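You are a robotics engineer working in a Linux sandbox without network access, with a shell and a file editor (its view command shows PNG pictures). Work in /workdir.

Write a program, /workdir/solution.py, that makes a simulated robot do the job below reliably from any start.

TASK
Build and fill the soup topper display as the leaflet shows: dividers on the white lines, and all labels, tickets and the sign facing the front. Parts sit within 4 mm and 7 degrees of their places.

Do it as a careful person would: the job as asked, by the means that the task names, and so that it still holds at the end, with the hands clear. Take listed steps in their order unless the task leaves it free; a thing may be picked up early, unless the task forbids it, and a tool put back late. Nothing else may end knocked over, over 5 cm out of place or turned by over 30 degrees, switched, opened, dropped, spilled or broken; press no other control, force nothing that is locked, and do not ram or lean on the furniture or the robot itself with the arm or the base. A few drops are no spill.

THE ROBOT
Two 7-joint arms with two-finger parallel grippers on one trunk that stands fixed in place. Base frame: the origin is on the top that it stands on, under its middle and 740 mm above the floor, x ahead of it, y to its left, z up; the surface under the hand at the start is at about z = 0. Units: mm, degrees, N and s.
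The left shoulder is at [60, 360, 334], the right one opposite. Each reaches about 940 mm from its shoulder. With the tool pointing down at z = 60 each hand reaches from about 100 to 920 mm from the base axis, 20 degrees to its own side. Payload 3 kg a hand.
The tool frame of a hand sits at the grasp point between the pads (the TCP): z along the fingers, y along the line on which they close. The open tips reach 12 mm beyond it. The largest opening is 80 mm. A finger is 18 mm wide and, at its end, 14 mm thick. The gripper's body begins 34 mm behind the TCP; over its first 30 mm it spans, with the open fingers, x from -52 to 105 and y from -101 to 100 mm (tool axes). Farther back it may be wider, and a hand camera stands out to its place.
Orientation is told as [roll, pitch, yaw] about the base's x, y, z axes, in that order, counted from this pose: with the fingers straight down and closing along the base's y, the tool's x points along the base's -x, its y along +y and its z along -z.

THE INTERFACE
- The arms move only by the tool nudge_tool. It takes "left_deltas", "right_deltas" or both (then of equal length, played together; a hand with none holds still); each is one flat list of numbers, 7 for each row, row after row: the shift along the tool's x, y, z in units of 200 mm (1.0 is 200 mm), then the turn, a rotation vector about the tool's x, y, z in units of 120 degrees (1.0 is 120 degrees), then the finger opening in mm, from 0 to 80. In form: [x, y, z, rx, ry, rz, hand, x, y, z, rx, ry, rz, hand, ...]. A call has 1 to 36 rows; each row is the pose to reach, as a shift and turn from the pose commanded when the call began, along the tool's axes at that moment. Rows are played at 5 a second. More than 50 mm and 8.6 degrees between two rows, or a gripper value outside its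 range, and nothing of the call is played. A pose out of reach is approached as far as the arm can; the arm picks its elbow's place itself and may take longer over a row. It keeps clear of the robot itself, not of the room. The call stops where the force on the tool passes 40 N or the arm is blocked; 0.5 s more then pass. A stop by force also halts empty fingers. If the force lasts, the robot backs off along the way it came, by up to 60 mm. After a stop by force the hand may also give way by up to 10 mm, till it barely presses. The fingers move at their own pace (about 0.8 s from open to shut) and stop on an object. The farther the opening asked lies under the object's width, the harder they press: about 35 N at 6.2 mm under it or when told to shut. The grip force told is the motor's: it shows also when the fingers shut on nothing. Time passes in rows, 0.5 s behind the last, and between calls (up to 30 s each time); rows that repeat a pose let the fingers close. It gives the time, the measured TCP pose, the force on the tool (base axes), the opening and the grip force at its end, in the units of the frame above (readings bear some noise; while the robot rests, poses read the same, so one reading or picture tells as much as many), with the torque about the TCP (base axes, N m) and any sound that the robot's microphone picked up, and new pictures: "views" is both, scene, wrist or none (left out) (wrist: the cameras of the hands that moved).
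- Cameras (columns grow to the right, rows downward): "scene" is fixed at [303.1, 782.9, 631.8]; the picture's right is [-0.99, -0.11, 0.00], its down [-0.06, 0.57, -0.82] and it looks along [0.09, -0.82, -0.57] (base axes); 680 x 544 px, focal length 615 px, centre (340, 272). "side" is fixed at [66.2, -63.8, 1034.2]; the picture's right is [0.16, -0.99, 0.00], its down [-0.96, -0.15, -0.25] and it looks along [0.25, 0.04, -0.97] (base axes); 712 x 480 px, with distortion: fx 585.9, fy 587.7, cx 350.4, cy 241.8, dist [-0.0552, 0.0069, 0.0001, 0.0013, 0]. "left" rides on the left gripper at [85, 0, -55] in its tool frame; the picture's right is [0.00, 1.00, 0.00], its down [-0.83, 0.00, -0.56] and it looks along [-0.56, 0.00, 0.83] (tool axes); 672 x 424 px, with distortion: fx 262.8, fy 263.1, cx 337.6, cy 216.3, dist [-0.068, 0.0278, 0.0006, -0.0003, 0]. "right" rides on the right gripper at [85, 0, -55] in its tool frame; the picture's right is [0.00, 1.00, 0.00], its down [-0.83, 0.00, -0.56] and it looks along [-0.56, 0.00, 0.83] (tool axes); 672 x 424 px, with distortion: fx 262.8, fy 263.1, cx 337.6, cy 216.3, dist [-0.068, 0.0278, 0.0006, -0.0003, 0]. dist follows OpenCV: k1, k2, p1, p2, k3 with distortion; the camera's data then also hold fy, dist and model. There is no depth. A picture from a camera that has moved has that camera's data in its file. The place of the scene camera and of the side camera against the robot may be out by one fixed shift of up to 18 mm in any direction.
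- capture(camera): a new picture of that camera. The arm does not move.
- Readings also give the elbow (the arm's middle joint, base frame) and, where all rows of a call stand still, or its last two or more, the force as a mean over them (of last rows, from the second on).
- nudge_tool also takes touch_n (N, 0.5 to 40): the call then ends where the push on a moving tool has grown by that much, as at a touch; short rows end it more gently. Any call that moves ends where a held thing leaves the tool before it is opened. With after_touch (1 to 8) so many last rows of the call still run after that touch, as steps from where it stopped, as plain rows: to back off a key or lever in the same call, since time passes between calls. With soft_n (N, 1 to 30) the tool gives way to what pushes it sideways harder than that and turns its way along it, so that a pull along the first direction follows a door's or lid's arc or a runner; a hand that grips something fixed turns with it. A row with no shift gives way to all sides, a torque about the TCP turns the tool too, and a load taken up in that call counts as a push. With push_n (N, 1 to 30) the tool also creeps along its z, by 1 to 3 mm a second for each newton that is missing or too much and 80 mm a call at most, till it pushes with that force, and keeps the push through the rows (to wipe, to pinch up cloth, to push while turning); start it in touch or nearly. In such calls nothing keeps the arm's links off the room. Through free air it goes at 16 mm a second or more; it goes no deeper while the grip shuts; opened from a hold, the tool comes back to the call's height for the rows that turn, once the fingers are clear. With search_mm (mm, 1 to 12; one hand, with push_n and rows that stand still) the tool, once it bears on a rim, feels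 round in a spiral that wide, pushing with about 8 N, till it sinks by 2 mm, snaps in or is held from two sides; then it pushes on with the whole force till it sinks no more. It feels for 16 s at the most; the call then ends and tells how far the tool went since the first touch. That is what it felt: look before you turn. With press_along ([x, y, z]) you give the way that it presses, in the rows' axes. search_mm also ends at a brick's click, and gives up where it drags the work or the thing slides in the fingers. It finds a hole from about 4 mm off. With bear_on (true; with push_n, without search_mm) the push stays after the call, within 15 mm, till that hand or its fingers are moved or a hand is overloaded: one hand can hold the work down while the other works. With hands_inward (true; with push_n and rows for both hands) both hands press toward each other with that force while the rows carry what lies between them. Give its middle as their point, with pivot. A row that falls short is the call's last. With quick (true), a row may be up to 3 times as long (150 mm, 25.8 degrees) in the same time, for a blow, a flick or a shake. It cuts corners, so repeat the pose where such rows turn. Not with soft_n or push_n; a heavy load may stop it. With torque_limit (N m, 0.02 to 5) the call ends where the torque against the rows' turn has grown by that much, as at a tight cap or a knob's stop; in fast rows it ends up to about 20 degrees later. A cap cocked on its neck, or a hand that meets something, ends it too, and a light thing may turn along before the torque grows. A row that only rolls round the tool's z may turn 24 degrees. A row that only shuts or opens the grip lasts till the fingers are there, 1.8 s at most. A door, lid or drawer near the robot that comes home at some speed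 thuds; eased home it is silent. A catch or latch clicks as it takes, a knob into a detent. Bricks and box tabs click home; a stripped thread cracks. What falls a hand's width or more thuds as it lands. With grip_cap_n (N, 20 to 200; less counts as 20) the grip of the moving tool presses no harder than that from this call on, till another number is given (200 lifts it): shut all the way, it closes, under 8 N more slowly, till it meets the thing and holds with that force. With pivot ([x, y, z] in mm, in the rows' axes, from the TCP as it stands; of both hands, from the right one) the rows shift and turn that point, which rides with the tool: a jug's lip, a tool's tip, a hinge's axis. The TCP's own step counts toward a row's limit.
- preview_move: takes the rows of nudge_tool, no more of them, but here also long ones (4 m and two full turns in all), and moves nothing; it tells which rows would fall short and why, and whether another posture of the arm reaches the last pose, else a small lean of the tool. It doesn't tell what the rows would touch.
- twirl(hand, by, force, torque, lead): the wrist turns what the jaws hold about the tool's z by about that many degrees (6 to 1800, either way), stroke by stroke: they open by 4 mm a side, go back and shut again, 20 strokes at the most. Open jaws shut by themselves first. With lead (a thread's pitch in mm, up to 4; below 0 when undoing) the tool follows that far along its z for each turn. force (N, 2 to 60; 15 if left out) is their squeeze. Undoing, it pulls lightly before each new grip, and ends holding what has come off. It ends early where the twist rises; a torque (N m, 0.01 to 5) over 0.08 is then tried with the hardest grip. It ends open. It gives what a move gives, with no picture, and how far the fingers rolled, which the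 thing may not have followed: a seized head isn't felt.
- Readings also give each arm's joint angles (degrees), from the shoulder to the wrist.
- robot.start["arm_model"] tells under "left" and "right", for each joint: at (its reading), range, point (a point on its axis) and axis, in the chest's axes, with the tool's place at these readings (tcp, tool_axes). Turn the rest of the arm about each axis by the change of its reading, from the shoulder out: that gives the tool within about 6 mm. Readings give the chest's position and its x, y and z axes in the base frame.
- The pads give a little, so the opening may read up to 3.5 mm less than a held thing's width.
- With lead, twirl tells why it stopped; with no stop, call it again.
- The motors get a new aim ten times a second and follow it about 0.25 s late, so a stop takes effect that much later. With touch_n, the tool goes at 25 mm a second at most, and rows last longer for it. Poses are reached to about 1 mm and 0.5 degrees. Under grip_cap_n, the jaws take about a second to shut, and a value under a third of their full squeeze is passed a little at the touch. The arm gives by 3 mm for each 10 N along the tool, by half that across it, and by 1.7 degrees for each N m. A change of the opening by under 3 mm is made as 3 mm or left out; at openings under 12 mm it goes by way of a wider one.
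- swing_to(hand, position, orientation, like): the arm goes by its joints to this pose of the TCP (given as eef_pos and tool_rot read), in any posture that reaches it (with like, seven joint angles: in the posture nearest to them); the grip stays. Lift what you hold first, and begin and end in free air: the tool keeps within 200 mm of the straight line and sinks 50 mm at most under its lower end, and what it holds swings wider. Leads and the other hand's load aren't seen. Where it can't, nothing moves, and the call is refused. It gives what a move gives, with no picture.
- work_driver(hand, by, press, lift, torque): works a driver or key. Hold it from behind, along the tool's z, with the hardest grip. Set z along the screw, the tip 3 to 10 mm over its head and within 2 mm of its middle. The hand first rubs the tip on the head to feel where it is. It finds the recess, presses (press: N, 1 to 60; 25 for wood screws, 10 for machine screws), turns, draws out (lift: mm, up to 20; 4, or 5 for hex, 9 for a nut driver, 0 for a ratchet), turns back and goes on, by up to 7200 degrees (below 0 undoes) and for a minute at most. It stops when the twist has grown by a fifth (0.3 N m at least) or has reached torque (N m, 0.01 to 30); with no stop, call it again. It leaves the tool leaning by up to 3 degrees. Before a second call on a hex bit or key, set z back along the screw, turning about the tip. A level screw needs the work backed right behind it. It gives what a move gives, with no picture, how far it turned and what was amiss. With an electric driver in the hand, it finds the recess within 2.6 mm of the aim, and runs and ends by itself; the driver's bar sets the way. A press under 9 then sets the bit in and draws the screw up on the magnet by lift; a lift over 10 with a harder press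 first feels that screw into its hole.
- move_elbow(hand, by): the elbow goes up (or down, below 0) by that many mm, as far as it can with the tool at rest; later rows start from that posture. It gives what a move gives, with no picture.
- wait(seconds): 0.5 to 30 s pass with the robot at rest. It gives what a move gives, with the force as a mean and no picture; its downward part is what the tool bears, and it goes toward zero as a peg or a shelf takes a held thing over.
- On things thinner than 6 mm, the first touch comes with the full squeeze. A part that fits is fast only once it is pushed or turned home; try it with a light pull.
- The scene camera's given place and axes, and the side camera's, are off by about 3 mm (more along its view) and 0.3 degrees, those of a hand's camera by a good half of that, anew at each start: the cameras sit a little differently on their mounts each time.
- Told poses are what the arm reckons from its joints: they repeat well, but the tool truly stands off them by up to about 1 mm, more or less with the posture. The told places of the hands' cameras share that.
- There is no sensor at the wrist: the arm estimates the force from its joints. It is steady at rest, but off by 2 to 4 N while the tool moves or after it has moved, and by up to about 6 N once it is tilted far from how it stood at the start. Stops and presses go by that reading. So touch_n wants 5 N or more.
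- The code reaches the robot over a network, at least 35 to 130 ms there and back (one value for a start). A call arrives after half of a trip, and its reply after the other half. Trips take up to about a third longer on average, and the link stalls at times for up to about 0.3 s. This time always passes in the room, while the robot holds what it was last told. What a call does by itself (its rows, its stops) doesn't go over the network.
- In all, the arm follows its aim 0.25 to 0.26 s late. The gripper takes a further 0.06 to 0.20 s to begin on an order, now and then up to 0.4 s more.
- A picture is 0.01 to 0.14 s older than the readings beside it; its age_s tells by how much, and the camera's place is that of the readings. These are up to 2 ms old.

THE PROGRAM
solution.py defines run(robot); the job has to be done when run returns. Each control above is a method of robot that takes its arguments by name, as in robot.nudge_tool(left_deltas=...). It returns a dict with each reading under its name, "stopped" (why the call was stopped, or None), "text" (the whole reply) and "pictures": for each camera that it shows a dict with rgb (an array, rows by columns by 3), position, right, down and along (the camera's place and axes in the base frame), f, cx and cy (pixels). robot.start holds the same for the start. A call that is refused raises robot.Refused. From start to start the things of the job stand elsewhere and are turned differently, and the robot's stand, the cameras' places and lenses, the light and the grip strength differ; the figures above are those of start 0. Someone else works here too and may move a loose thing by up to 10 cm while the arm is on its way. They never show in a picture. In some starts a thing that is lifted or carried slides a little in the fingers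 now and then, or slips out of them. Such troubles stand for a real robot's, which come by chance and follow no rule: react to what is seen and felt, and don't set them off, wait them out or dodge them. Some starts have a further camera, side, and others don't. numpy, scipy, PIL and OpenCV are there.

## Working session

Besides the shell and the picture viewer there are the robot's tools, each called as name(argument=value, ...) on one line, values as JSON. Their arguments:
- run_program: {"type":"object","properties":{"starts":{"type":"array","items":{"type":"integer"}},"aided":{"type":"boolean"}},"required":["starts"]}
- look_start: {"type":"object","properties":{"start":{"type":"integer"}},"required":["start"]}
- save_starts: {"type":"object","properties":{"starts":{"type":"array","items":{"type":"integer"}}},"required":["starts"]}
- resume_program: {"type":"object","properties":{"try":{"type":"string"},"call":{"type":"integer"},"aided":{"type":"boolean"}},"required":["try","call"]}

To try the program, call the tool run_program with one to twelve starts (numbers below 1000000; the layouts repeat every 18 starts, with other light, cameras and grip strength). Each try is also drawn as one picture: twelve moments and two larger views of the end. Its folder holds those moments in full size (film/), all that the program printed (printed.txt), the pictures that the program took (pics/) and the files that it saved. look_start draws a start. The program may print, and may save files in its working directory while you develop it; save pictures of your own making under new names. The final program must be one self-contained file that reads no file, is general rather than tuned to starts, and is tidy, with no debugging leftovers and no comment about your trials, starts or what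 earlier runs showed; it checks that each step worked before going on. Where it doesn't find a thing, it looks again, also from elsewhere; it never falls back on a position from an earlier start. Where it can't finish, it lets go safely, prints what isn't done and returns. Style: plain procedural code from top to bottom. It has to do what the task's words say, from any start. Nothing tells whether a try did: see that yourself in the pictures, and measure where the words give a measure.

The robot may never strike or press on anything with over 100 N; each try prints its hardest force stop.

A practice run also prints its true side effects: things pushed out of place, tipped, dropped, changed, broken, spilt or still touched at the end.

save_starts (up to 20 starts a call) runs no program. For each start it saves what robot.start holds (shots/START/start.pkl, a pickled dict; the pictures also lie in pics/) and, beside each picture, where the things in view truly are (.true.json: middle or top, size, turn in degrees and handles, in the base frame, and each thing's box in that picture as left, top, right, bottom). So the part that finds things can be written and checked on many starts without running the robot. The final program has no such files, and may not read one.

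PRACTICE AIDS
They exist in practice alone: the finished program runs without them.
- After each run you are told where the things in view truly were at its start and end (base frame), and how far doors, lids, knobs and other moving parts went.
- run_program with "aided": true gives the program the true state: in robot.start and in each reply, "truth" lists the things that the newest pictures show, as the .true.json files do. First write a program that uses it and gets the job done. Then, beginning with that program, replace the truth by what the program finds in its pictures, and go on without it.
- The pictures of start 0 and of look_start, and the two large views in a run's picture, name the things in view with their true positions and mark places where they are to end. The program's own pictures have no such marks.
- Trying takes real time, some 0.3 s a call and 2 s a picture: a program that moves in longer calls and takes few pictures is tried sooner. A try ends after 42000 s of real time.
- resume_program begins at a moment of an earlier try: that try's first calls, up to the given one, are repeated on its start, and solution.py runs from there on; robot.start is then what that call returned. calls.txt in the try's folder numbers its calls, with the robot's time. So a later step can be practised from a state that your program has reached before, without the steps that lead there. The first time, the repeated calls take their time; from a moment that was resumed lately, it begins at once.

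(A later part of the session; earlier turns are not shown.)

```bash
cd /workdir && wc -l dev/p*.py && cat dev/p0*.py dev/p1*.py dev/p2*.py
```

```text
   30 dev/p0_head.py
  125 dev/p1_geom.py
  178 dev/p2_shapes.py
  158 dev/p3_move.py
  364 dev/p4_see.py
  168 dev/p5_room.py
  272 dev/p6_find.py
  133 dev/p7_plan.py
  235 dev/p8_do.py
    8 dev/posture.py
 1671 total
"""Build and fill the soup topper display.

Everything is found with the hand cameras by fitting solid models to the pictures. Each part is
looked at before it is gripped, measured in the fingers and against the base before it is set in,
and checked once it is let go. Units are mm, degrees and N. A thing's own frame has its origin
under its middle, z up and its front towards -x.
"""
from contextlib import suppress
from functools import lru_cache
from types import SimpleNamespace

import cv2
import numpy as np
from scipy.ndimage import gaussian_filter1d, maximum_filter1d
from scipy.optimize import linear_sum_assignment
from scipy.spatial import cKDTree
from scipy.spatial.transform import Rotation


class Record(SimpleNamespace):
    """Named fields; two records are equal only if they are the same one."""
    __eq__, __ne__, __hash__ = object.__eq__, object.__ne__, object.__hash__


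class Setback(Exception):
    """A step went wrong; the program looks at things anew and tries again."""


class NoWay(Setback):
    """A hand cannot get to a place; nothing has moved."""
# ---------------------------------------------------------------- geometry

def frame(position=(0, 0, 0), angles=(0, 0, 0)):
    """4x4 pose from a position and roll, pitch, yaw; also for arrays of them."""
    angles = np.asarray(angles, float)
    shape = np.broadcast_shapes(np.shape(position), angles.shape)[:-1]
    pose = np.tile(np.eye(4), (*shape, 1, 1))
    pose[..., :3, :3] = Rotation.from_euler("xyz", angles, degrees=True).as_matrix()
    pose[..., :3, 3] = position
    return pose


def apply(pose, points):
    return np.asarray(points, float) @ pose[:3, :3].T + pose[:3, 3]


def raised(pose, height):
    return frame((0, 0, height)) @ pose


def level(pose):
    """The pose set flat on the bench."""
    return frame((*pose[:2, 3], 0), (0, 0, np.degrees(np.arctan2(pose[1, 0], pose[0, 0]))))


def straightened(pose):
    """The pose without its lean: whichever axis is nearest to the vertical becomes vertical."""
    axis = np.argmax(np.abs(pose[2, :3]))
    new = pose.copy()
    turn = Rotation.align_vectors([(0, 0, np.sign(pose[2, axis]))], [pose[:3, axis]])[0]
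    new[:3, :3] = turn.as_matrix() @ pose[:3, :3]
    return new


def is_upright(pose):
    return pose[2, 2] > np.cos(np.radians(6))


def from_axes(position, y, z):
    pose = frame(position)
    pose[:3, :3] = np.c_[np.cross(y, z), y, z]
    return pose


def gap(a, b):
    """Distance and angle between two poses."""
    cosine = (np.sum(a[:3, :3] * b[:3, :3]) - 1) / 2
    return float(np.linalg.norm(a[:3, 3] - b[:3, 3])), float(np.degrees(np.arccos(np.clip(cosine, -1, 1))))


def wrap(angle):
    return (angle + 180.0) % 360.0 - 180.0


def unit(vectors):
    return vectors / np.maximum(np.linalg.norm(vectors, axis=-1, keepdims=True), 1e-9)


def span(middle, width):
    return middle - width / 2, middle + width / 2


def grid(*axes):
    return np.stack(np.meshgrid(*axes, indexing="ij"), -1).reshape(-1, len(axes)).astype(float)


def every_face(centre, normal):
    return True


def top_face(centre, normal):
    return normal[2] > 0.9


def no_face(centre, normal):
    return False


def loft(rings, lit=no_face, tint=(0, 0, 0), step=4.0):
    """A convex solid through stacked rings of corners, with sample points on its edges and faces.

    lit(centre, normal) tells which faces stand out, and tint is the mix of red, green and blue
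    in which they are brighter than what lies around them. A row of edges holds a point, the
    edge's direction, the normals of its two faces, whether these are lit, the tint and a weight.
    A row of spots holds a point, its normal, its area and whether it is lit."""
    rings = np.asarray(rings, float)
    count = rings.shape[1]
    corners = rings.reshape(-1, 3)
    faces = [list(range(count))[::-1], list(range(len(corners) - count, len(corners)))]
    for k in range(0, len(corners) - count, count):
        faces += [[k + i, k + (i + 1) % count, k + count + (i + 1) % count, k + count + i] for i in range(count)]
    centres = np.array([corners[face].mean(0) for face in faces])
    normals = unit(np.array([np.cross(corners[face], corners[np.roll(face, -1)]).sum(0) for face in faces]))
    shown = [bool(lit(centre, normal)) for centre, normal in zip(centres, normals)]
    owner = {(face[i - 1], face[i]): k for k, face in enumerate(faces) for i in range(len(face))}
    edges, spots = [], []
    for (i, j), a in owner.items():
        b = owner[(j, i)]
        if i < j:
            along = corners[j] - corners[i]
            n = max(1, int(np.linalg.norm(along) / step + 0.5))
            shares = (0.35, 0.45, 0.55, 0.65) if count == 4 and n == 1 else (np.arange(n) + 0.5) / n
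            edges += [[*(corners[i] + along * share), *unit(along), *normals[a], *normals[b],
                       shown[a], shown[b], *tint, len(shares) ** -0.5] for share in shares]
    for face, centre, normal, show in zip(faces, centres, normals, shown):
        quads = [corners[face]] if len(face) == 4 else [
            np.array([centre, centre, corners[face[i - 1]], corners[face[i]]]) for i in range(len(face))]
        for a, b, c, d in quads:
            area = np.linalg.norm(np.cross(c - a, d - b)) / 2
            nu, nv = [max(1, int(np.linalg.norm(side) / (2 * step) + 0.7)) for side in (c - d, d - a)]
            spots += [[*((a + (b - a) * u) * (1 - v) + (d + (c - d) * u) * v), *normal, area / (nu * nv), show]
                      for u in (np.arange(nu) + 0.5) / nu for v in (np.arange(nv) + 0.5) / nv]
    return Record(planes=np.c_[normals, (normals * centres).sum(1)], corners=corners,
                  edges=np.array(edges), spots=np.array(spots))


def box(xs, ys, zs, *looks, **options):
    (x0, x1), (y0, y1) = sorted(xs), sorted(ys)
    return loft([[(x0, y0, z), (x1, y0, z), (x1, y1, z), (x0, y1, z)] for z in zs], *looks, **options)


def lathe(profile, *looks, sides, **options):
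    turn = np.arange(sides) * 2 * np.pi / sides
    rings = [np.c_[r * np.cos(turn), r * np.sin(turn), np.full(sides, z)] for r, z in profile]
    return loft(rings, *looks, **options)
# ---------------------------------------------------------------- the things and their places

DOWN = np.diag([-1.0, 1.0, -1.0, 1.0])  # the tool with all three angles at zero

BRIGHT, DARK = (0.33, 0.33, 0.33), (-0.33, -0.33, -0.33)
TINT = {"red": (1, -0.5, -0.5), "yellow": (0, 1, -1), "green": (-1.3, 2, -0.7), "teal": (-2.5, 2.5, 0),
        "wood": (1, 0, -1), "white": (0, 0, 1), "paper": (3, 0, -2.7)}
HUES = {"red": (4, 13, 0.33), "yellow": (45, 10, 0.45), "green": (102, 28, 0.2), "teal": (146, 18, 0.14),
        "wood": (27, 8, 0.2)}  # hue, its leeway, least saturation

FLOOR = 12.0  # top of the base plate
LINES = (-72.0, -36.0, 24.0, 72.0)
LANES = {"green": -54.0, "yellow": -6.0, "red": 48.0}
TICKET_X, SIGN_X, PRODUCT_X, TEETH_X = -79.0, 75.0, 21.5, 43.0

BLOCK_TOP = 10.0
RAILS = (-63.0, -21.0, 21.0, 63.0)
HOLDERS = (-63.0, 0.0, 63.0)
HOLDER_X, STAND_X = -98.0, 98.0

BACK_WALL, RIGHT_WALL, LEFT_EDGE, FRONT_EDGE = 375.0, -600.0, 600.0, -400.0  # of the bench, from the base


def grips_at(point, bearings, width, cost=0.0, spare=12.0):
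    """Tool poses in a thing's frame: at one point, from the given bearings and at every pitch."""
    return [Record(pose=frame(point, (0, pitch, bearing)) @ DOWN, width=width, cost=cost, spare=spare)
            for bearing in bearings for pitch in range(-180, 180, 10)]


def model(colour, size, solids, grips=(), pinches=(), prints=(), squeeze=200):
    """A kind of thing. Its first solid is the one that shows its colour.

    grips are for when it stands; pinches (a point and an axis) tell where it can be held when it has
    fallen. prints holds the ink on its front and on its back: half width, bottom and top of each
    patch as shares of the face, and how dense it is."""
    edges = np.vstack([solid.edges for solid in solids])
    spots = np.random.default_rng(0).permutation(solids[0].spots[solids[0].spots[:, 7] > 0])
    spots[:, 6] *= max(1, len(spots) / 600)
    cloud = np.vstack([edges[:, :3]] + [np.r_[solid.corners, solid.spots[:, :3]] for solid in solids])
    cloud = cloud[np.unique(np.round(cloud / 3), axis=0, return_index=True)[1]]
    bounds = np.array([np.c_[solid.corners.min(0), solid.corners.max(0)].ravel() for solid in solids])
    return Record(colour=colour, size=np.array(size, float), middle=np.array([0, 0, size[2] / 2]),
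                  heart=bounds[0].reshape(3, 2).mean(1), solids=solids, bounds=bounds, cloud=cloud,
                  spots=spots[:600], edges=edges[edges[:, 12:14].any(1)],
                  grips=grips, pinches=pinches, prints=prints, squeeze=squeeze)


def base_model():
    solids = [box((-90, 90), (-100, 100), (0, FLOOR), every_face, DARK, step=7)]
    solids += [box((-40, 40), span(y, 3), (FLOOR - 0.1, FLOOR), top_face, BRIGHT, step=7) for y in LINES]
    for side in (1, -1):
        solids.append(box((side * 53.3, side * 57), (-94, 94), (FLOOR, 30.5), top_face, BRIGHT, step=7))
        solids += [box((side * TEETH_X, side * 53.3), span(y, 7), (FLOOR, 27.6), top_face, BRIGHT)
                   for y in range(-90, 91, 12)]
        solids.append(box(span(SIGN_X, 14.8), span(side * 60, 16.7), (FLOOR, 40.6), top_face, BRIGHT, step=3))
        solids.append(box(span(SIGN_X, 7.1), span(side * 60, 9.2), (40.5, 40.6), top_face, DARK, step=3))
    for y in LANES.values():
        solids.append(box(span(TICKET_X, 10.9), span(y, 39.7), (FLOOR, 23.4), top_face, BRIGHT))
        solids.append(box(span(TICKET_X, 4.4), span(y, 33.3), (23.3, 23.4), top_face, DARK))
    kind = model("dark", (180, 200, FLOOR), solids)
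    x, z = np.abs(kind.edges[:, 0]), kind.edges[:, 2]
    kind.edges = kind.edges[~((x > 52) & (x < 54) & (z > 20))]  # where the teeth meet the walls
    return kind


def block_model():
    solids = [box((-115, 115), (-90, 90), (0, BLOCK_TOP), every_face, TINT["wood"], step=8)]
    solids += [box((-30, 30), span(y, 13), (BLOCK_TOP, 20)) for y in RAILS]
    solids += [box(span(HOLDER_X, 12), span(y, 41), (BLOCK_TOP, 20)) for y in HOLDERS]
    solids += [box(span(STAND_X, 15), span(y, 17), (BLOCK_TOP, 36)) for y in (-60, 60)]
    return model("wood", (230, 180, BLOCK_TOP), solids)


def leaflet_model():
    rings = [[(x0, -210, z), (x1, -210, z), (x1, 210, z), (x0, 210, z)] for x0, x1, z in ((-96, 96, 0), (68, 76, 265))]
    return model("paper", (192, 420, 265), [loft(rings, lambda c, n: n[0] < -0.5, TINT["paper"], step=12)])


def divider_model():
    solids = [box((-52, 52), (-2, 2), (0, 38), every_face, TINT["white"])]
    grips = [grip for x in (0, -25, 25) for grip in grips_at((x, 0, 31), (0, 180), 4, abs(x))]
    pinches = [((x, 0, 19), (0, 0, 1), 38) for x in (-38, 38, -20, 20, 0)]
    pinches += [((x, 0, z), (0, 1, 0), 4) for x in (0, -40, 40) for z in (7, 31)]
    return model("white", (104, 4, 38), solids, grips, pinches)


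def ticket_model(colour):
    solid = box((-1.5, 1.5), (-16, 16), (0, 40), every_face, TINT[colour], step=2.5)
    grips = grips_at((0, 0, 35), (90, -90), 3) + grips_at((0, 0, 35), (0, 180), 32, 40, spare=8)
    pinches = [((0, 0, z), (0, 1, 0), 32) for z in (12, 20)] + [((0, 0, z), (1, 0, 0), 3) for z in (35, 5)]
    pinches += [((0, y, 20), (1, 0, 0), 3) for y in (-11, 11)]
    prints = ([(0.44, 0.34, 0.63, 0.8), (0.3, 0.69, 0.79, 0.4), (0.3, 0.86, 0.96, 0.4)], [])
    return model(colour, (3, 32, 40), [solid], grips, pinches, prints)


def sign_model():
    solids = [box((-3, 3), (-85, 85), (102, 146), every_face, TINT["teal"])]
    solids += [box((-3, 3), span(y, 8), (0, 102), every_face, BRIGHT) for y in (-60, 60)]
    grips = [grip for side in (1, -1) for grip in grips_at((0, side * 25, 134), (-90 * side,), 6, spare=24)]
    pinches = [((0, y, 124), (0, 0, 1), 44) for y in (-38, 38, 0)]
    pinches += [((0, y, z), (1, 0, 0), 6) for y, z in ((-25, 134), (25, 134), (-73, 124), (73, 124))]
    return model("teal", (6, 170, 146), solids, grips, pinches, ([(0.44, 0.3, 0.7, 0.5)], []))


def carton_model(colour, width, height):
    solid = box((-20, 20), span(0, width), (0, height), lambda c, n: n[0] < 0.5, TINT[colour])
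    grips = grips_at((0, 0, height - 8), (0, 180), width, spare=14)
    grips += grips_at((0, 0, height - 8), (90, -90), 40, 15, spare=14)
    pinches = [((0, 0, z), axis, across) for z in (height - 14, height / 2, 14)
               for axis, across in (((1, 0, 0), 40), ((0, 1, 0), width))]
    front = [(0.36, 0.88, 0.94, 0.3), (0.27, 0.7, 0.81, 0.6), (0.32, 0.53, 0.65, 0.6), (0.14, 0.34, 0.45, 0.25),
             (0.2, 0.23, 0.33, 0.9)]
    back = [(0.42, 0.4, 0.95, 0.1), (0.34, 0.11, 0.29, 0.45)]
    return model(colour, (40, width, height), [solid], grips, pinches, (front, back), squeeze=20)


def bottle_model():
    def unlabelled(centre, normal):
        return not (16 < centre[2] < 63 and normal[0] < -np.cos(np.radians(67.5)))

    profile = [(18, 0), (20, 3), (20, 16), (20, 63), (20, 70), (15.3, 82), (11, 89)]
    body = lathe(profile, unlabelled, TINT["red"], sides=32, step=5)
    cap = lathe([(12.3, 89), (12.3, 106)], every_face, DARK, sides=24)
    body.spots = body.spots[body.spots[:, 2] < 82]  # the cap hides the neck
    grips = [grip for bearing in range(-180, 180, 20)  # the label's edge shows best from a little aside
             for grip in grips_at((0, 0, 105), (bearing,), 24.6, abs(abs(bearing) - 40) / 2, spare=14)]
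    turns = np.radians(np.arange(0, 180, 15))
    pinches = [((0, 0, z), (np.cos(turn), np.sin(turn), 0), across)
               for z, across in ((97, 24.6), (55, 40), (25, 40)) for turn in turns]
    return model("red", (40, 40, 106), [body, cap], grips, pinches)


def pad_edges(opening):
    """Edges of the dark finger pads that the hand's camera sees, in the tool frame, as loft gives edges."""
    lines = (((9.2, 2, 8.8), (9.2, 7.5, 8.8)), ((9.2, 9, 7.3), (9.2, 9, -4.7)),
             ((7.2, 7.9, -6.15), (-6, 7.9, -6.15)), ((-8, 6.9, -6.15), (-8, 2, -6.15)))
    rows = []
    for side in (1, -1):
        for start, end in (np.array(lines) + (0, opening / 2, 0)) * (1, side, 1):
            rows += [[*point, *unit(start - end) * side, 1, 0, -1, 0, 0, 0, 1, 0, *DARK, 1]
                     for point in np.linspace(start, end, 6)]
    return np.array(rows)


BASE, BLOCK, LEAFLET, DIVIDER, SIGN = base_model(), block_model(), leaflet_model(), divider_model(), sign_model()
PLATE = model("dark", BASE.size, BASE.solids[:1])
TICKETS = {colour: ticket_model(colour) for colour in LANES}
HERB, CROUTON, BOTTLE = carton_model("green", 28, 62), carton_model("yellow", 52, 92), bottle_model()
PRODUCTS = {"herb carton": HERB, "crouton carton": CROUTON, "chili bottle": BOTTLE}
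ARM_FOOT = model(None, (150, 150, 400), [lathe([(72, 0), (58, 80), (58, 400)], sides=20, step=8)])
MAST = model(None, (110, 110, 900), [lathe([(52, 0), (52, 45), (45, 105)], sides=16, step=8),
                                     box((-130, 45), (-36, 36), (50, 110), step=8),
                                     box((-90, -25), (-25, 25), (110, 900), step=12)])


def new_thing(name, kind, pose=None):
    """A thing on the bench. If the base or block carries it, on is that one and place its seat there.

    If a hand holds it, in_tool is its pose in that hand, and home tells where it was taken from.
    Its pose is None while it is lost."""
    return Record(name=name, kind=kind, pose=pose, last_pose=pose, on=None, place=None, home=None,
                  hand=None, in_tool=None, taken=None, grip=None, views=[])


def lose(thing):
    thing.pose, thing.on, thing.place, thing.hand, thing.views = None, None, None, None, []


def put(cell, thing, pose):
    """Note a new pose of a thing, and of all that it carries."""
    for other in cell.things:
        if other.on is thing and other.pose is not None:
            put(cell, other, pose @ np.linalg.inv(thing.last_pose) @ other.pose)
    thing.pose = thing.last_pose = pose


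def others(cell, *but):
    return [thing for thing in cell.things if thing.pose is not None and thing not in but]
```

```bash
cd /workdir && cat dev/p3*.py dev/p4*.py
```

```text
# ---------------------------------------------------------------- moving the arms

SIDE = {"left": 1, "right": -1}
OTHER = {"left": "right", "right": "left"}


def tool_at(station):
    """Tool pose of a station: x, y, z, roll, pitch and a yaw that is not wrapped."""
    return frame(station[:3], station[3:]) @ DOWN


def tool_now(cell, hand):
    return tool_at([*cell.readings[hand + "_eef_pos"], *cell.readings[hand + "_tool_rot"]])


def joints_now(cell, hand):
    return np.array(cell.readings[hand + "_joint angles"])


def station_of(cell, hand, pose, roll_joint=-45.0):
    """The station of a tool pose whose yaw keeps the last joint nearest to the given angle."""
    angles = Rotation.from_matrix((pose @ DOWN)[:3, :3]).as_euler("xyz", degrees=True)
    outward = apply(pose, (0, 0, -200)) - cell.shoulder[hand]
    middle = np.degrees(np.arctan2(outward[1], outward[0])) + SIDE[hand] * roll_joint
    return np.r_[pose[:3, 3], angles[:2], middle + wrap(angles[2] - middle)]


def station_now(cell, hand):
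    return station_of(cell, hand, tool_now(cell, hand), joints_now(cell, hand)[6])


def between(stations, step, turn):
    """Stations along a path, without its first, no farther apart than step and turn."""
    path = []
    for a, b in zip(stations, stations[1:]):
        change = np.subtract(b, a)
        count = int(max(np.linalg.norm(change[:3]) / step, np.linalg.norm(change[3:]) / turn)) + 1
        path += [a + change * (k + 1) / count for k in range(count)]
    return path


def rows_for(cell, hand, path):
    back = np.linalg.inv(tool_now(cell, hand))
    rows = []
    for station in path:
        local = back @ tool_at(station)
        turn = Rotation.from_matrix(local[:3, :3]).as_rotvec(degrees=True)
        rows += [*local[:3, 3] / 200, *turn / 120, cell.opening[hand]]
    return {hand + "_deltas": [float(value) for value in rows]}


def move(cell, hand, stations, step=40.0, **options):
    """Go through the stations; True if the hand got to the last one without a stop."""
    cell.parked[hand] = False
    path = between([station_now(cell, hand), *stations], step, 7.5)
    path.append(path[-1])
    while path:
        count = len(path) if len(path) <= 22 else 20
        goal = tool_at(path[count - 1])
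        leeway = 3 + 0.015 * gap(tool_now(cell, hand), goal)[0]
        cell.readings = cell.robot.nudge_tool(**rows_for(cell, hand, path[:count]), **options)
        follow_load(cell, hand)
        shift, turn = gap(tool_now(cell, hand), goal)
        if cell.readings["stopped"] or shift > leeway or turn > 2.5:
            log("   move ended", hand, shift, turn, path[count - 1], joints_now(cell, hand), cell.readings[hand + "_ft_force"])  #dev
            return False
        path = path[count:]
    return True


def go(cell, hand, *tools, step=25):
    """A short straight move through tool poses."""
    joint = joints_now(cell, hand)[6]
    if not move(cell, hand, [station_of(cell, hand, tool, joint) for tool in tools], step):
        raise Setback("the " + hand + " hand was stopped")


def feel_to(cell, hand, tool, step):
    """Go to a tool pose, but stop at a touch; gives how far short of it the hand ends."""
    way = unit((tool - tool_now(cell, hand))[:3, 3])
    move(cell, hand, [station_of(cell, hand, tool, joints_now(cell, hand)[6])], step, touch_n=7)
    return (tool - tool_now(cell, hand))[:3, 3] @ way


def held_by(cell, hand):
    return next((thing for thing in cell.things if thing.hand == hand), None)


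def grips_well(cell, hand, grip):
    return max(0.6, grip.width - 5) < cell.readings[hand + "_grip_width"] < grip.width + 3


def follow_load(cell, hand):
    """Note where the hand has taken its load, and whether it still has it."""
    thing = held_by(cell, hand)
    if thing is not None:
        put(cell, thing, tool_now(cell, hand) @ thing.in_tool)
        if not grips_well(cell, hand, thing.grip) or "left the tool" in (cell.readings["stopped"] or ""):
            log("SLIP", thing.name, thing.pose[:3, 3], cell.readings[hand + "_grip_width"])  #dev
            lose(thing)
            raise Setback("the " + thing.name + " left the fingers")


def set_fingers(cell, hand, opening, **options):
    """Open or shut the fingers on the spot."""
    cell.opening[hand] = float(np.clip(opening, 0, 80))
    cell.readings = cell.robot.nudge_tool(**rows_for(cell, hand, [station_now(cell, hand)] * 3), **options)


def arm_model(start, hand):
    """An arm's joints and its tool, as they stand at the start, in the base frame."""
    told, chest = start["arm_model"][hand], frame(start["chest position"])
    chest[:3, :3] = np.transpose(start["chest axes"])
    return Record(at=np.array(told["at"]), limits=np.transpose(told["range"]), points=apply(chest, told["point"]),
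                  axes=unit(told["axis"] @ chest[:3, :3].T), tool=chest @ from_axes(told["tcp"], *told["tool_axes"][1:]))


def arm_pose(arm, angles):
    """The tool's pose at these joint angles, and the axis and the place of each joint."""
    links = np.tile(np.eye(4), (8, 1, 1))
    links[1:, :3, :3] = Rotation.from_rotvec(arm.axes * (angles - arm.at)[:, None], degrees=True).as_matrix()
    links[1:, :3, 3] = arm.points - np.einsum("kij,kj->ki", links[1:, :3, :3], arm.points)
    for k in range(1, 8):
        links[k] = links[k - 1] @ links[k]
    axes, points = [np.einsum("kij,kj->ki", links[:7, :3, :3], part) for part in (arm.axes, arm.points)]
    return links[7] @ arm.tool, axes, points + links[:7, :3, 3]


def arm_follows(cell, hand, stations):
    """Whether the arm, moving its joints as little as it can, gets along a way with its elbow off the wall."""
    arm, angles = cell.arm[hand], joints_now(cell, hand)
    wall = min(bench(cell)[1][0] + 120, cell.readings[hand + "_elbow"][1] - 10)
    for goal in map(tool_at, between([station_now(cell, hand), *stations], 40, 10)):
        for _ in range(2):
            tool, axes, points = arm_pose(arm, angles)
            turn = Rotation.from_matrix(goal[:3, :3] @ tool[:3, :3].T).as_rotvec()
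            error = np.r_[(goal - tool)[:3, 3] / 1000, turn]
            rates = np.c_[np.cross(axes, tool[:3, 3] - points) / 1000, axes].T
            wanted = angles + np.degrees(np.linalg.pinv(rates) @ error)
            rates[:, wanted != np.clip(wanted, *arm.limits)] = 0
            angles = np.clip(angles + np.degrees(np.linalg.pinv(rates) @ error), *arm.limits)
        if points[3, 1] < wall or np.linalg.norm(error[:3]) > 0.02 or np.linalg.norm(turn) > 0.1:
            log("   arm cannot follow", hand, goal[:3, 3], np.int32(angles), points[3, 1])  #dev
            return False
    return True


def in_reach(cell, hand, stations):
    """Whether the arm can go through the stations, by our own reckoning and by the robot's."""
    if not arm_follows(cell, hand, stations):
        return False
    path = between([station_now(cell, hand), *stations], 400.0, 60.0)
    try:
        text = cell.robot.preview_move(**rows_for(cell, hand, path))["text"]
    except cell.robot.Refused:
        return False
    if "fall short" in text: log("   preview:", len(path), text[:170])  #dev
    return "fall short" not in text
# ---------------------------------------------------------------- seeing

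STANDING = (25, 25, 0.8, 0.2, 0.2, 20)  # how far x, y, z and the three angles may be from the guess
LEANING = (10, 10, 0.8, 2.0, 2.0, 6)
FILL = {"wood": 15, "dark": 11, "paper": 31}  # pixels: print and small parts are closed over


def grey_of(rgb):
    """The colour that grey has in a picture, which is mostly bench."""
    pixels = rgb[::4, ::4].reshape(-1, 3) + 1.0
    return np.median(pixels / pixels.mean(1, keepdims=True), 0)


def finger_solids(opening):
    """The parts of the hand that its camera sees."""
    inner = opening / 2
    return [box((-x, x), (side * (inner + y0), side * (inner + y1)), zs, step=100)
            for x, y0, y1, zs in ((10, 0, 15, (-9, 12.5)), (11, 3, 22, (-22, -8)), (12, 8, 30, (-40, -20)))
            for side in (1, -1)] + [box((-16, 16), (-100, 100), (-70, -34), step=100)]


def told_camera(picture):
    camera = frame(picture["position"])
    camera[:3, :3] = Rotation.from_matrix(np.c_[picture["right"], picture["down"], picture["along"]]).as_matrix()
    return camera


def make_view(cell, hand, picture):
    told, opening = told_camera(picture), cell.readings[hand + "_grip_width"]
    grey = cell.grey.setdefault(hand, grey_of(picture["rgb"]))
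    return Record(
        hand=hand, rgb=picture["rgb"], gain=np.float32(1 / (grey * np.median(picture["rgb"][::4, ::4]))),
        told=told, camera=told @ cell.correction[hand], tool=told @ np.linalg.inv(cell.mount[hand]),
        lens=(picture["f"], picture.get("fy", picture["f"]), picture["cx"] - 0.5, picture["cy"] - 0.5),
        dist=picture.get("dist", (0,) * 5), opening=opening, fingers=finger_solids(opening), evidence={})


def look(cell, hand):
    return make_view(cell, hand, cell.robot.capture(camera=hand)["pictures"][hand])


def project(view, points, camera=None):
    """Pixels of points in the base frame; points behind the camera land far outside."""
    camera = view.camera if camera is None else camera
    local = (points - camera[:3, 3]) @ camera[:3, :3]
    depth = np.maximum(local[..., 2], 1e-3)
    x, y = np.clip(local[..., 0] / depth, -3, 3), np.clip(local[..., 1] / depth, -3, 3)
    (fx, fy, cx, cy), (k1, k2, p1, p2, k3) = view.lens, view.dist
    r = x * x + y * y
    scale = np.maximum(1 + r * (k1 + r * (k2 + r * k3)), 0.7)
    x, y = x * scale + 2 * p1 * x * y + p2 * (r + 2 * x * x), y * scale + p1 * (r + 2 * y * y) + 2 * p2 * x * y
    return np.stack([fx * x + cx, fy * y + cy], -1)


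def sample(image, pixels, method=cv2.INTER_LINEAR):
    pixels = np.asarray(pixels, np.float32)
    return cv2.remap(image, pixels[..., 0], pixels[..., 1], method)


def evidence(view, colour):
    """For each pixel, from 0 to 1: how much it looks like the colour."""
    if colour not in view.evidence:
        rgb = cv2.GaussianBlur(view.rgb * view.gain, (0, 0), 2.0 if colour == "paper" else 0.8)
        hue, saturation, value = cv2.split(cv2.cvtColor(rgb, cv2.COLOR_RGB2HSV))
        if colour in HUES:
            middle, leeway, least = HUES[colour]
            terms = [(leeway - np.abs(wrap(hue - middle))) / 4, (saturation - least) / 0.1, (value - 0.12) / 0.08]
        elif colour == "paper":
            warmth = (rgb[..., 0] - rgb[..., 2]) / (value + 0.01)
            terms = [(warmth - 0.035) / 0.03, (0.16 - saturation) / 0.05, (value - 0.7) / 0.2]
        elif colour == "dark":
            around = cv2.morphologyEx(value, cv2.MORPH_CLOSE, np.ones((45, 45)))
            terms = [(0.72 - value / (around + 0.01)) / 0.2, (0.85 - value) / 0.2, (0.25 - saturation) / 0.1]
        else:
            around = cv2.blur(rgb[..., 2], (81, 81))
            terms = [(rgb[..., 2] / (around + 0.01) - 1.12) / 0.15, (0.22 - saturation) / 0.1]
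        found = np.uint8(255 * np.prod(np.clip(np.array(terms) + 0.5, 0, 1), 0))
        filled = cv2.getStructuringElement(cv2.MORPH_ELLIPSE, (FILL.get(colour, 1),) * 2)
        view.evidence[colour] = cv2.morphologyEx(found, cv2.MORPH_CLOSE, filled)
    return view.evidence[colour] / np.float32(255)


def open_area(cell, view, thing, place):
    """1 where the picture can tell about a thing at that place, 0 where something else is in the way."""
    area = np.ones(view.rgb.shape[:2], np.float32)
    area[-24:] = 0
    eye = view.camera[:3, 3]
    covers = [(view.fingers, view.tool)]
    for other in others(cell, thing, cell.base, cell.block, cell.leaflet):
        nearer = np.linalg.norm(apply(other.pose, other.kind.middle) - eye) < np.linalg.norm(place - eye)
        if nearer or other.kind.colour == thing.kind.colour or other.on is thing:
            covers.append((other.kind.solids, other.pose))
    for solids, pose in covers:
        for solid in solids:
            corners = apply(pose, solid.corners)
            if np.min((corners - eye) @ view.camera[:3, 2]) > 5:
                hull = cv2.convexHull(np.int32(np.round(project(view, corners))))
                cv2.fillConvexPoly(area, hull, 0)
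                cv2.polylines(area, [hull], True, 0, 3)
    return area


def coverage(views, images, kind, poses, count=600):
    """For each pose, the sum of the images over the pixels that the thing's colour would cover."""
    spots = kind.spots[:count]
    turned = poses[:, :3, :3].transpose(0, 2, 1)
    points, normals = spots[:, :3] @ turned + poses[:, None, :3, 3], spots[:, 3:6] @ turned
    total = np.zeros(len(poses))
    for view, image in zip(views, images):
        rays = view.camera[:3, 3] - points
        facing = np.maximum((rays * normals).sum(-1), 0) / np.linalg.norm(rays, axis=-1) ** 3
        total += (sample(image, project(view, points)) * facing) @ spots[:, 6] * view.lens[0] ** 2
    return total * len(kind.spots) / len(spots)


def votes(cell, views, thing, place):
    """Images that are 1 on the thing's colour, -1 beside it, and 0 where nothing can be told."""
    return [(2 * evidence(view, thing.kind.colour) - 1) * open_area(cell, view, thing, place) for view in views]


def colour_match(cell, views, thing, pose):
    """The share of the thing's pixels that have its colour, and how many pixels can be seen."""
    areas = [open_area(cell, view, thing, apply(pose, thing.kind.middle)) for view in views]
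    found = [evidence(view, thing.kind.colour) * area for view, area in zip(views, areas)]
    seen = coverage(views, areas, thing.kind, pose[None])[0]
    return coverage(views, found, thing.kind, pose[None])[0] / max(seen, 1.0), seen


def climb(views, images, kind, pose, anchor, steps, rounds=3):
    """Shift and turn a pose about the anchor's axes, in ever finer steps, to the best coverage."""
    moves = grid(*[(0, -step, step) if step else (0,) for step in steps])
    for _ in range(rounds):
        for _ in range(8):
            shifts = frame(moves[:, :3], moves[:, 3:])
            poses = anchor @ shifts @ np.linalg.inv(anchor) @ pose
            scores = coverage(views, images, kind, poses)
            best = int(np.argmax(scores))
            pose, anchor = poses[best], anchor @ shifts[best]
            if best == 0:
                break
        moves = moves / 2
    return scores[best], pose


def best_turn(views, images, kind, pose):
    """The best of all turns of a thing about the vertical, each shifted to where it fits best."""
    for step in (max(8, kind.size.max() / 10), 3):
        centre = frame(apply(pose, kind.middle))
        moves = grid((0, -step, step), (0, -step, step), (0,), (0,), (0,), np.arange(0, 360, 15))
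        poses = centre @ frame(moves[:, :3], moves[:, 3:]) @ np.linalg.inv(centre) @ pose
        pose = poses[np.argmax(coverage(views, images, kind, poses))]
        score, pose = climb(views, images, kind, pose, frame(apply(pose, kind.middle)), (step, step, 0, 0, 0, 8), 2)
    return score, pose


def tumble(views, images, kind, pose, rounds):
    """Shift and turn a pose at random about every axis, ever less, to the best coverage."""
    chance, sizes = np.random.default_rng(1), np.array([4.0, 4, 5, 10, 10, 10])
    for _ in range(rounds):
        moves = chance.normal(size=(40, 6)) * sizes * np.linspace(0, 1.3, 40)[:, None]
        centre = frame(apply(pose, kind.heart))
        poses = centre @ frame(moves[:, :3], moves[:, 3:]) @ np.linalg.inv(centre) @ pose
        scores = coverage(views, images, kind, poses, 200)
        pose, sizes = poses[np.argmax(scores)], sizes * 0.93
    return scores.max(), pose


def likely_places(cell, views, thing, height, region, count):
    """The places in a region (least and most x and y) where the thing's colour gathers."""
    xs, ys = np.arange(*region[0], 5.0), np.arange(*region[1], 5.0)
    points = grid(xs, ys, (height,)).reshape(len(xs), len(ys), 3)
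    found, seen = 0, 0
    for view in views:
        area, pixels = open_area(cell, view, thing, view.camera[:3, 3]), project(view, points)
        found = found + sample(evidence(view, thing.kind.colour) * area, pixels)
        seen = seen + sample(area, pixels)
    share = cv2.GaussianBlur(np.float32(found / (seen + 0.5)), (0, 0), np.median(thing.kind.size) / 20)
    peaks = np.argwhere((share >= cv2.dilate(share, np.ones((7, 7)))) & (share > 0.08))
    return [points[i, j] for i, j in sorted(peaks, key=lambda p: -share[p[0], p[1]])[:count]]


def hidden(eye, points, solids, pose, grow):
    """Which points lie behind one of the solids, as seen from the eye."""
    eye, rays = (eye - pose[:3, 3]) @ pose[:3, :3], (points - eye) @ pose[:3, :3]
    covered = np.zeros(len(points), bool)
    for solid in solids:
        normals = solid.planes[:, :3]
        rate = rays @ normals.T
        rate[np.abs(rate) < 1e-9] = 1e-9
        reach = (solid.planes[:, 3] + grow - normals @ eye) / rate
        covered |= np.where(rate < 0, reach, 0).max(1) < np.minimum(np.where(rate > 0, reach, 1).min(1), 1)
    return covered


def in_sight(cell, view, thing, points):
    """Which points of a thing are in the picture, with nothing else before them."""
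    height, width = view.rgb.shape[:2]
    pixels = project(view, points)
    keep = (pixels > 6).all(1) & (pixels < (width - 6, height - 8)).all(1)
    covers = [(view.fingers, view.tool, 0.5)] + [(other.kind.solids, other.pose, 1.2) for other in others(cell, thing)]
    for solids, place, grow in covers:
        keep[keep] = ~hidden(view.camera[:3, 3], points[keep], solids, place, grow)
    return keep


def print_misfit(cell, views, thing, pose):
    """By how much the ink on a thing's front and back differs from the ink that this pose would show."""
    (x0, x1, y0, y1, z0, z1), error, total = thing.kind.bounds[0], 0.0, 50.0
    across, up = grid(np.linspace(-0.42, 0.42, 22), np.linspace(0.04, 0.96, 40)).T
    for side, patches in zip((-1, 1), thing.kind.prints):
        points = apply(pose, np.c_[np.full(len(up), side * x1), across * (y1 - y0), z0 + up * (z1 - z0)])
        wanted = np.zeros(len(up))
        for half, low, high, density in patches:
            wanted[(np.abs(across) < half) & (up > low) & (up < high)] = density
        for view in views:
            ray = view.camera[:3, 3] - points.mean(0)
            facing = side * pose[:3, 0] @ unit(ray)
            keep = in_sight(cell, view, thing, points)
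            if facing > 0.25 and (keep & (wanted == 0)).sum() > 60:
                colours = sample(view.rgb * view.gain, project(view, points[keep])[None])[0]
                plain = np.median(colours[wanted[keep] == 0], 0)
                ink = np.clip(1.5 * np.abs(colours - plain).sum(1) / (plain.sum() + 0.3), 0, 1)
                weight = (facing * 200 / np.linalg.norm(ray)) ** 2
                error += weight * np.sum((ink - wanted[keep]) ** 2 - (ink - ink.mean()) ** 2)
                total += weight * keep.sum()
    return error / total


def outline(cell, view, thing, pose):
    """The edge points of a thing that the view can show, each with its lit side to the left.

    Of a held thing, which is close to the camera, the creases between its faces count too."""
    edges, eye = thing.kind.edges.copy(), view.camera[:3, 3]
    points = apply(pose, edges[:, :3])
    rays = unit(eye - points) @ pose[:3, :3]
    first = ((edges[:, 6:9] * rays).sum(1) > 0.02) & (edges[:, 12] > 0)
    second = ((edges[:, 9:12] * rays).sum(1) > 0.02) & (edges[:, 13] > 0)
    crease = first & second & ((edges[:, 6:9] * edges[:, 9:12]).sum(1) < 0.5) & (thing.hand == view.hand)
    upper = edges[:, 9:12] @ pose[2, :3] > edges[:, 6:9] @ pose[2, :3]
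    edges[np.where(crease, upper, second), 3:6] *= -1
    keep = (first != second) | crease
    keep[keep] = ~hidden(eye, points[keep], thing.kind.solids, pose, -0.5)
    keep[keep] = in_sight(cell, view, thing, points[keep])
    return edges[keep]


def edge_normals(view, edges, pose):
    points = apply(pose, edges[:, :3])
    pixels = project(view, points)
    along = unit(project(view, points + 0.1 * edges[:, 3:6] @ pose[:3, :3].T) - pixels)
    return pixels, along, np.c_[-along[:, 1], along[:, 0]]


def edge_slopes(view, edges, pose, offsets):
    """How steeply the tint falls off at each offset, in steps of half a pixel, across each edge point."""
    pixels, along, normal = edge_normals(view, edges, pose)
    lines = pixels[:, None] + normal[:, None] * offsets[None, :, None]
    image = view.rgb * view.gain
    profile = sum(sample(image, lines + k * along[:, None], cv2.INTER_CUBIC) for k in (-1, 0, 1)) / 3
    return pixels, normal, -2 * gaussian_filter1d((profile * edges[:, None, 14:17]).sum(-1), 1.2, axis=1, order=1)


def edge_weights(slope):
    """From 0 to 1: how much of an edge a slope is; one that is darker on its lit side counts half."""
    return np.clip(slope / 0.1, 0, 1) + np.clip(-slope / 0.2, 0, 0.5)


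def find_edges(view, edges, pose, reach, either=False):
    """Search across each edge point; gives the pixels found, the normals there and their weights.

    With either, edges that are darker on their lit side are found too."""
    offsets = np.arange(-reach - 2.5, reach + 2.51, 0.5)
    pixels, normal, slope = edge_slopes(view, edges, pose, offsets)
    size = np.maximum(slope, -0.5 * slope) if either else slope
    peaks = np.where(size >= maximum_filter1d(size, 3, axis=1), size, 0)
    best = (peaks * np.exp(-0.5 * (offsets / reach) ** 2))[:, 4:-4].argmax(1) + 4
    rows = np.arange(len(edges))
    before, peak, after = size[rows, best - 1], peaks[rows, best], size[rows, best + 1]
    offset = offsets[best] + np.clip(0.25 * (before - after) / np.minimum(before - 2 * peak + after, -1e-6), -0.3, 0.3)
    return pixels + normal * offset[:, None], normal, np.where(peak > 0.025, edge_weights(slope[rows, best]), 0)


def fit(cell, views, thing, guess, spread, anchor=None, reaches=(6, 4, 2.5, 1.5, 1.5), start=np.zeros(6)):
    """Fit a thing's edges to the pictures; gives its pose and the share of its edges that were found.

    spread tells how far it may be from the guess, along and about the axes of the anchor.
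    A seventh unknown is by how many pixels blur makes the lit faces swell."""
    anchor = frame(guess[:3, 3]) if anchor is None else anchor
    local = np.linalg.inv(anchor) @ guess
    state, prior, support = np.r_[start, 0.0], 1 / np.square([*spread, 0.5]), 0.0
    for k, reach in enumerate(reaches):
        trials = state[:6] + np.r_[np.zeros((1, 6)), 0.01 * np.eye(6)]
        trials = anchor @ frame(trials[:, :3], trials[:, 3:]) @ local
        if k % 2 == 0:
            outlines = [(view, outline(cell, view, thing, trials[0])) for view in views]
            outlines = [(view, edges) for view, edges in outlines if len(edges)]
        if sum(len(edges) for _, edges in outlines) < 6:
            return guess, 0.0
        errors, weights = [], []
        for view, edges in outlines:
            pixels, normal, weight = find_edges(view, edges, trials[0], reach, thing.hand == view.hand)
            errors.append([((project(view, apply(trial, edges[:, :3])) - pixels) * normal).sum(1) for trial in trials])
            weights.append(weight)
        errors, weights = np.hstack(errors), np.concatenate(weights)
        slopes = np.c_[(errors[1:] - errors[0]).T / 0.01, np.ones(len(weights))]
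        errors, step = errors[0] + state[6], np.zeros(7)
        for scale in (reach, reach / 2, reach / 4, reach / 4):
            trust = weights / (1 + ((errors + slopes @ step) / scale) ** 2) / 0.5 ** 2
            step = -np.linalg.solve(slopes.T * trust @ slopes + np.diag(prior), slopes.T * trust @ errors + prior * state)
        state += step
        worth = np.concatenate([edges[:, 17] for _, edges in outlines])
        support = (worth * np.minimum(1.2 * weights, 1)) @ (np.abs(errors + slopes @ step) < 1) / worth.sum()
    fit.swell = state[6]  #dev
    return anchor @ frame(state[:3], state[3:6]) @ local, support


def best_shifts(cell, view, thing, guess, anchor, axes):
    """For a grid of shifts and turns about the anchor's axes: how well the edges then meet the picture's."""
    edges, offsets, moves = outline(cell, view, thing, guess), np.arange(-60, 60.1, 0.5), grid(*axes)
    if len(edges) < 6:
        return moves[:1]
    pixels, normal, slope = edge_slopes(view, edges, guess, offsets)
    strength = gaussian_filter1d(edge_weights(slope), 2.5, axis=1) * edges[:, 17:18]
    poses = anchor @ frame(moves[:, :3], moves[:, 3:]) @ np.linalg.inv(anchor) @ guess
    moved = project(view, edges[:, :3] @ poses[:, :3, :3].transpose(0, 2, 1) + poses[:, None, :3, 3])
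    index = np.clip(np.round(2 * (((moved - pixels) * normal).sum(-1) - offsets[0])), 0, len(offsets) - 1)
    scores = strength[np.arange(len(edges)), index.astype(int)].sum(1)
    best = []
    for _ in range(3):
        best.append(moves[np.argmax(scores)])
        scores[np.linalg.norm(moves - best[-1], axis=1) < 3] = 0
    return best


def search(cell, views, thing, region, count):
    """The upright pose on the bench that explains the pictures best."""
    best = (0.0, None)
    height = np.average(thing.kind.spots[:, 2], weights=thing.kind.spots[:, 6])
    for place in likely_places(cell, views, thing, height, region, count):
        images, pose = votes(cell, views, thing, place), frame((*place[:2], 0))
        if thing.kind is LEAFLET:
            found = climb(views, images, thing.kind, pose, frame(place), (30, 30, 0, 0, 0, 6), 4)
        else:
            found = best_turn(views, images, thing.kind, pose)
        best = max(best, found, key=lambda pair: pair[0])
    return best[1]


def search_all_ways(cell, views, thing, region, guesses):
    """The few poses, standing, lying or leaning, in which a thing covers its colour in the pictures best."""
    kind, starts = thing.kind, list(guesses)
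    turns = np.tile(np.eye(4), (500, 1, 1))
    turns[:, :3, :3] = Rotation.random(500, 2).as_matrix()
    turns = turns @ frame(-kind.heart)
    for height in (5, 20, 35, 55, 80, 110):
        for place in likely_places(cell, views, thing, height, region, 2):
            poses = frame(place) @ turns
            scores = coverage(views, votes(cell, views, thing, place), kind, poses, 100)
            starts += list(poses[np.argsort(-scores)[:2]])
    for rounds, count in ((8, 8), (30, 3)):
        found = [tumble(views, votes(cell, views, thing, apply(pose, kind.heart)), kind, pose, rounds)
                 for pose in starts]
        starts = [pose for score, pose in sorted(found, key=lambda pair: -pair[0])[:count] if score > 0]
    return starts
```

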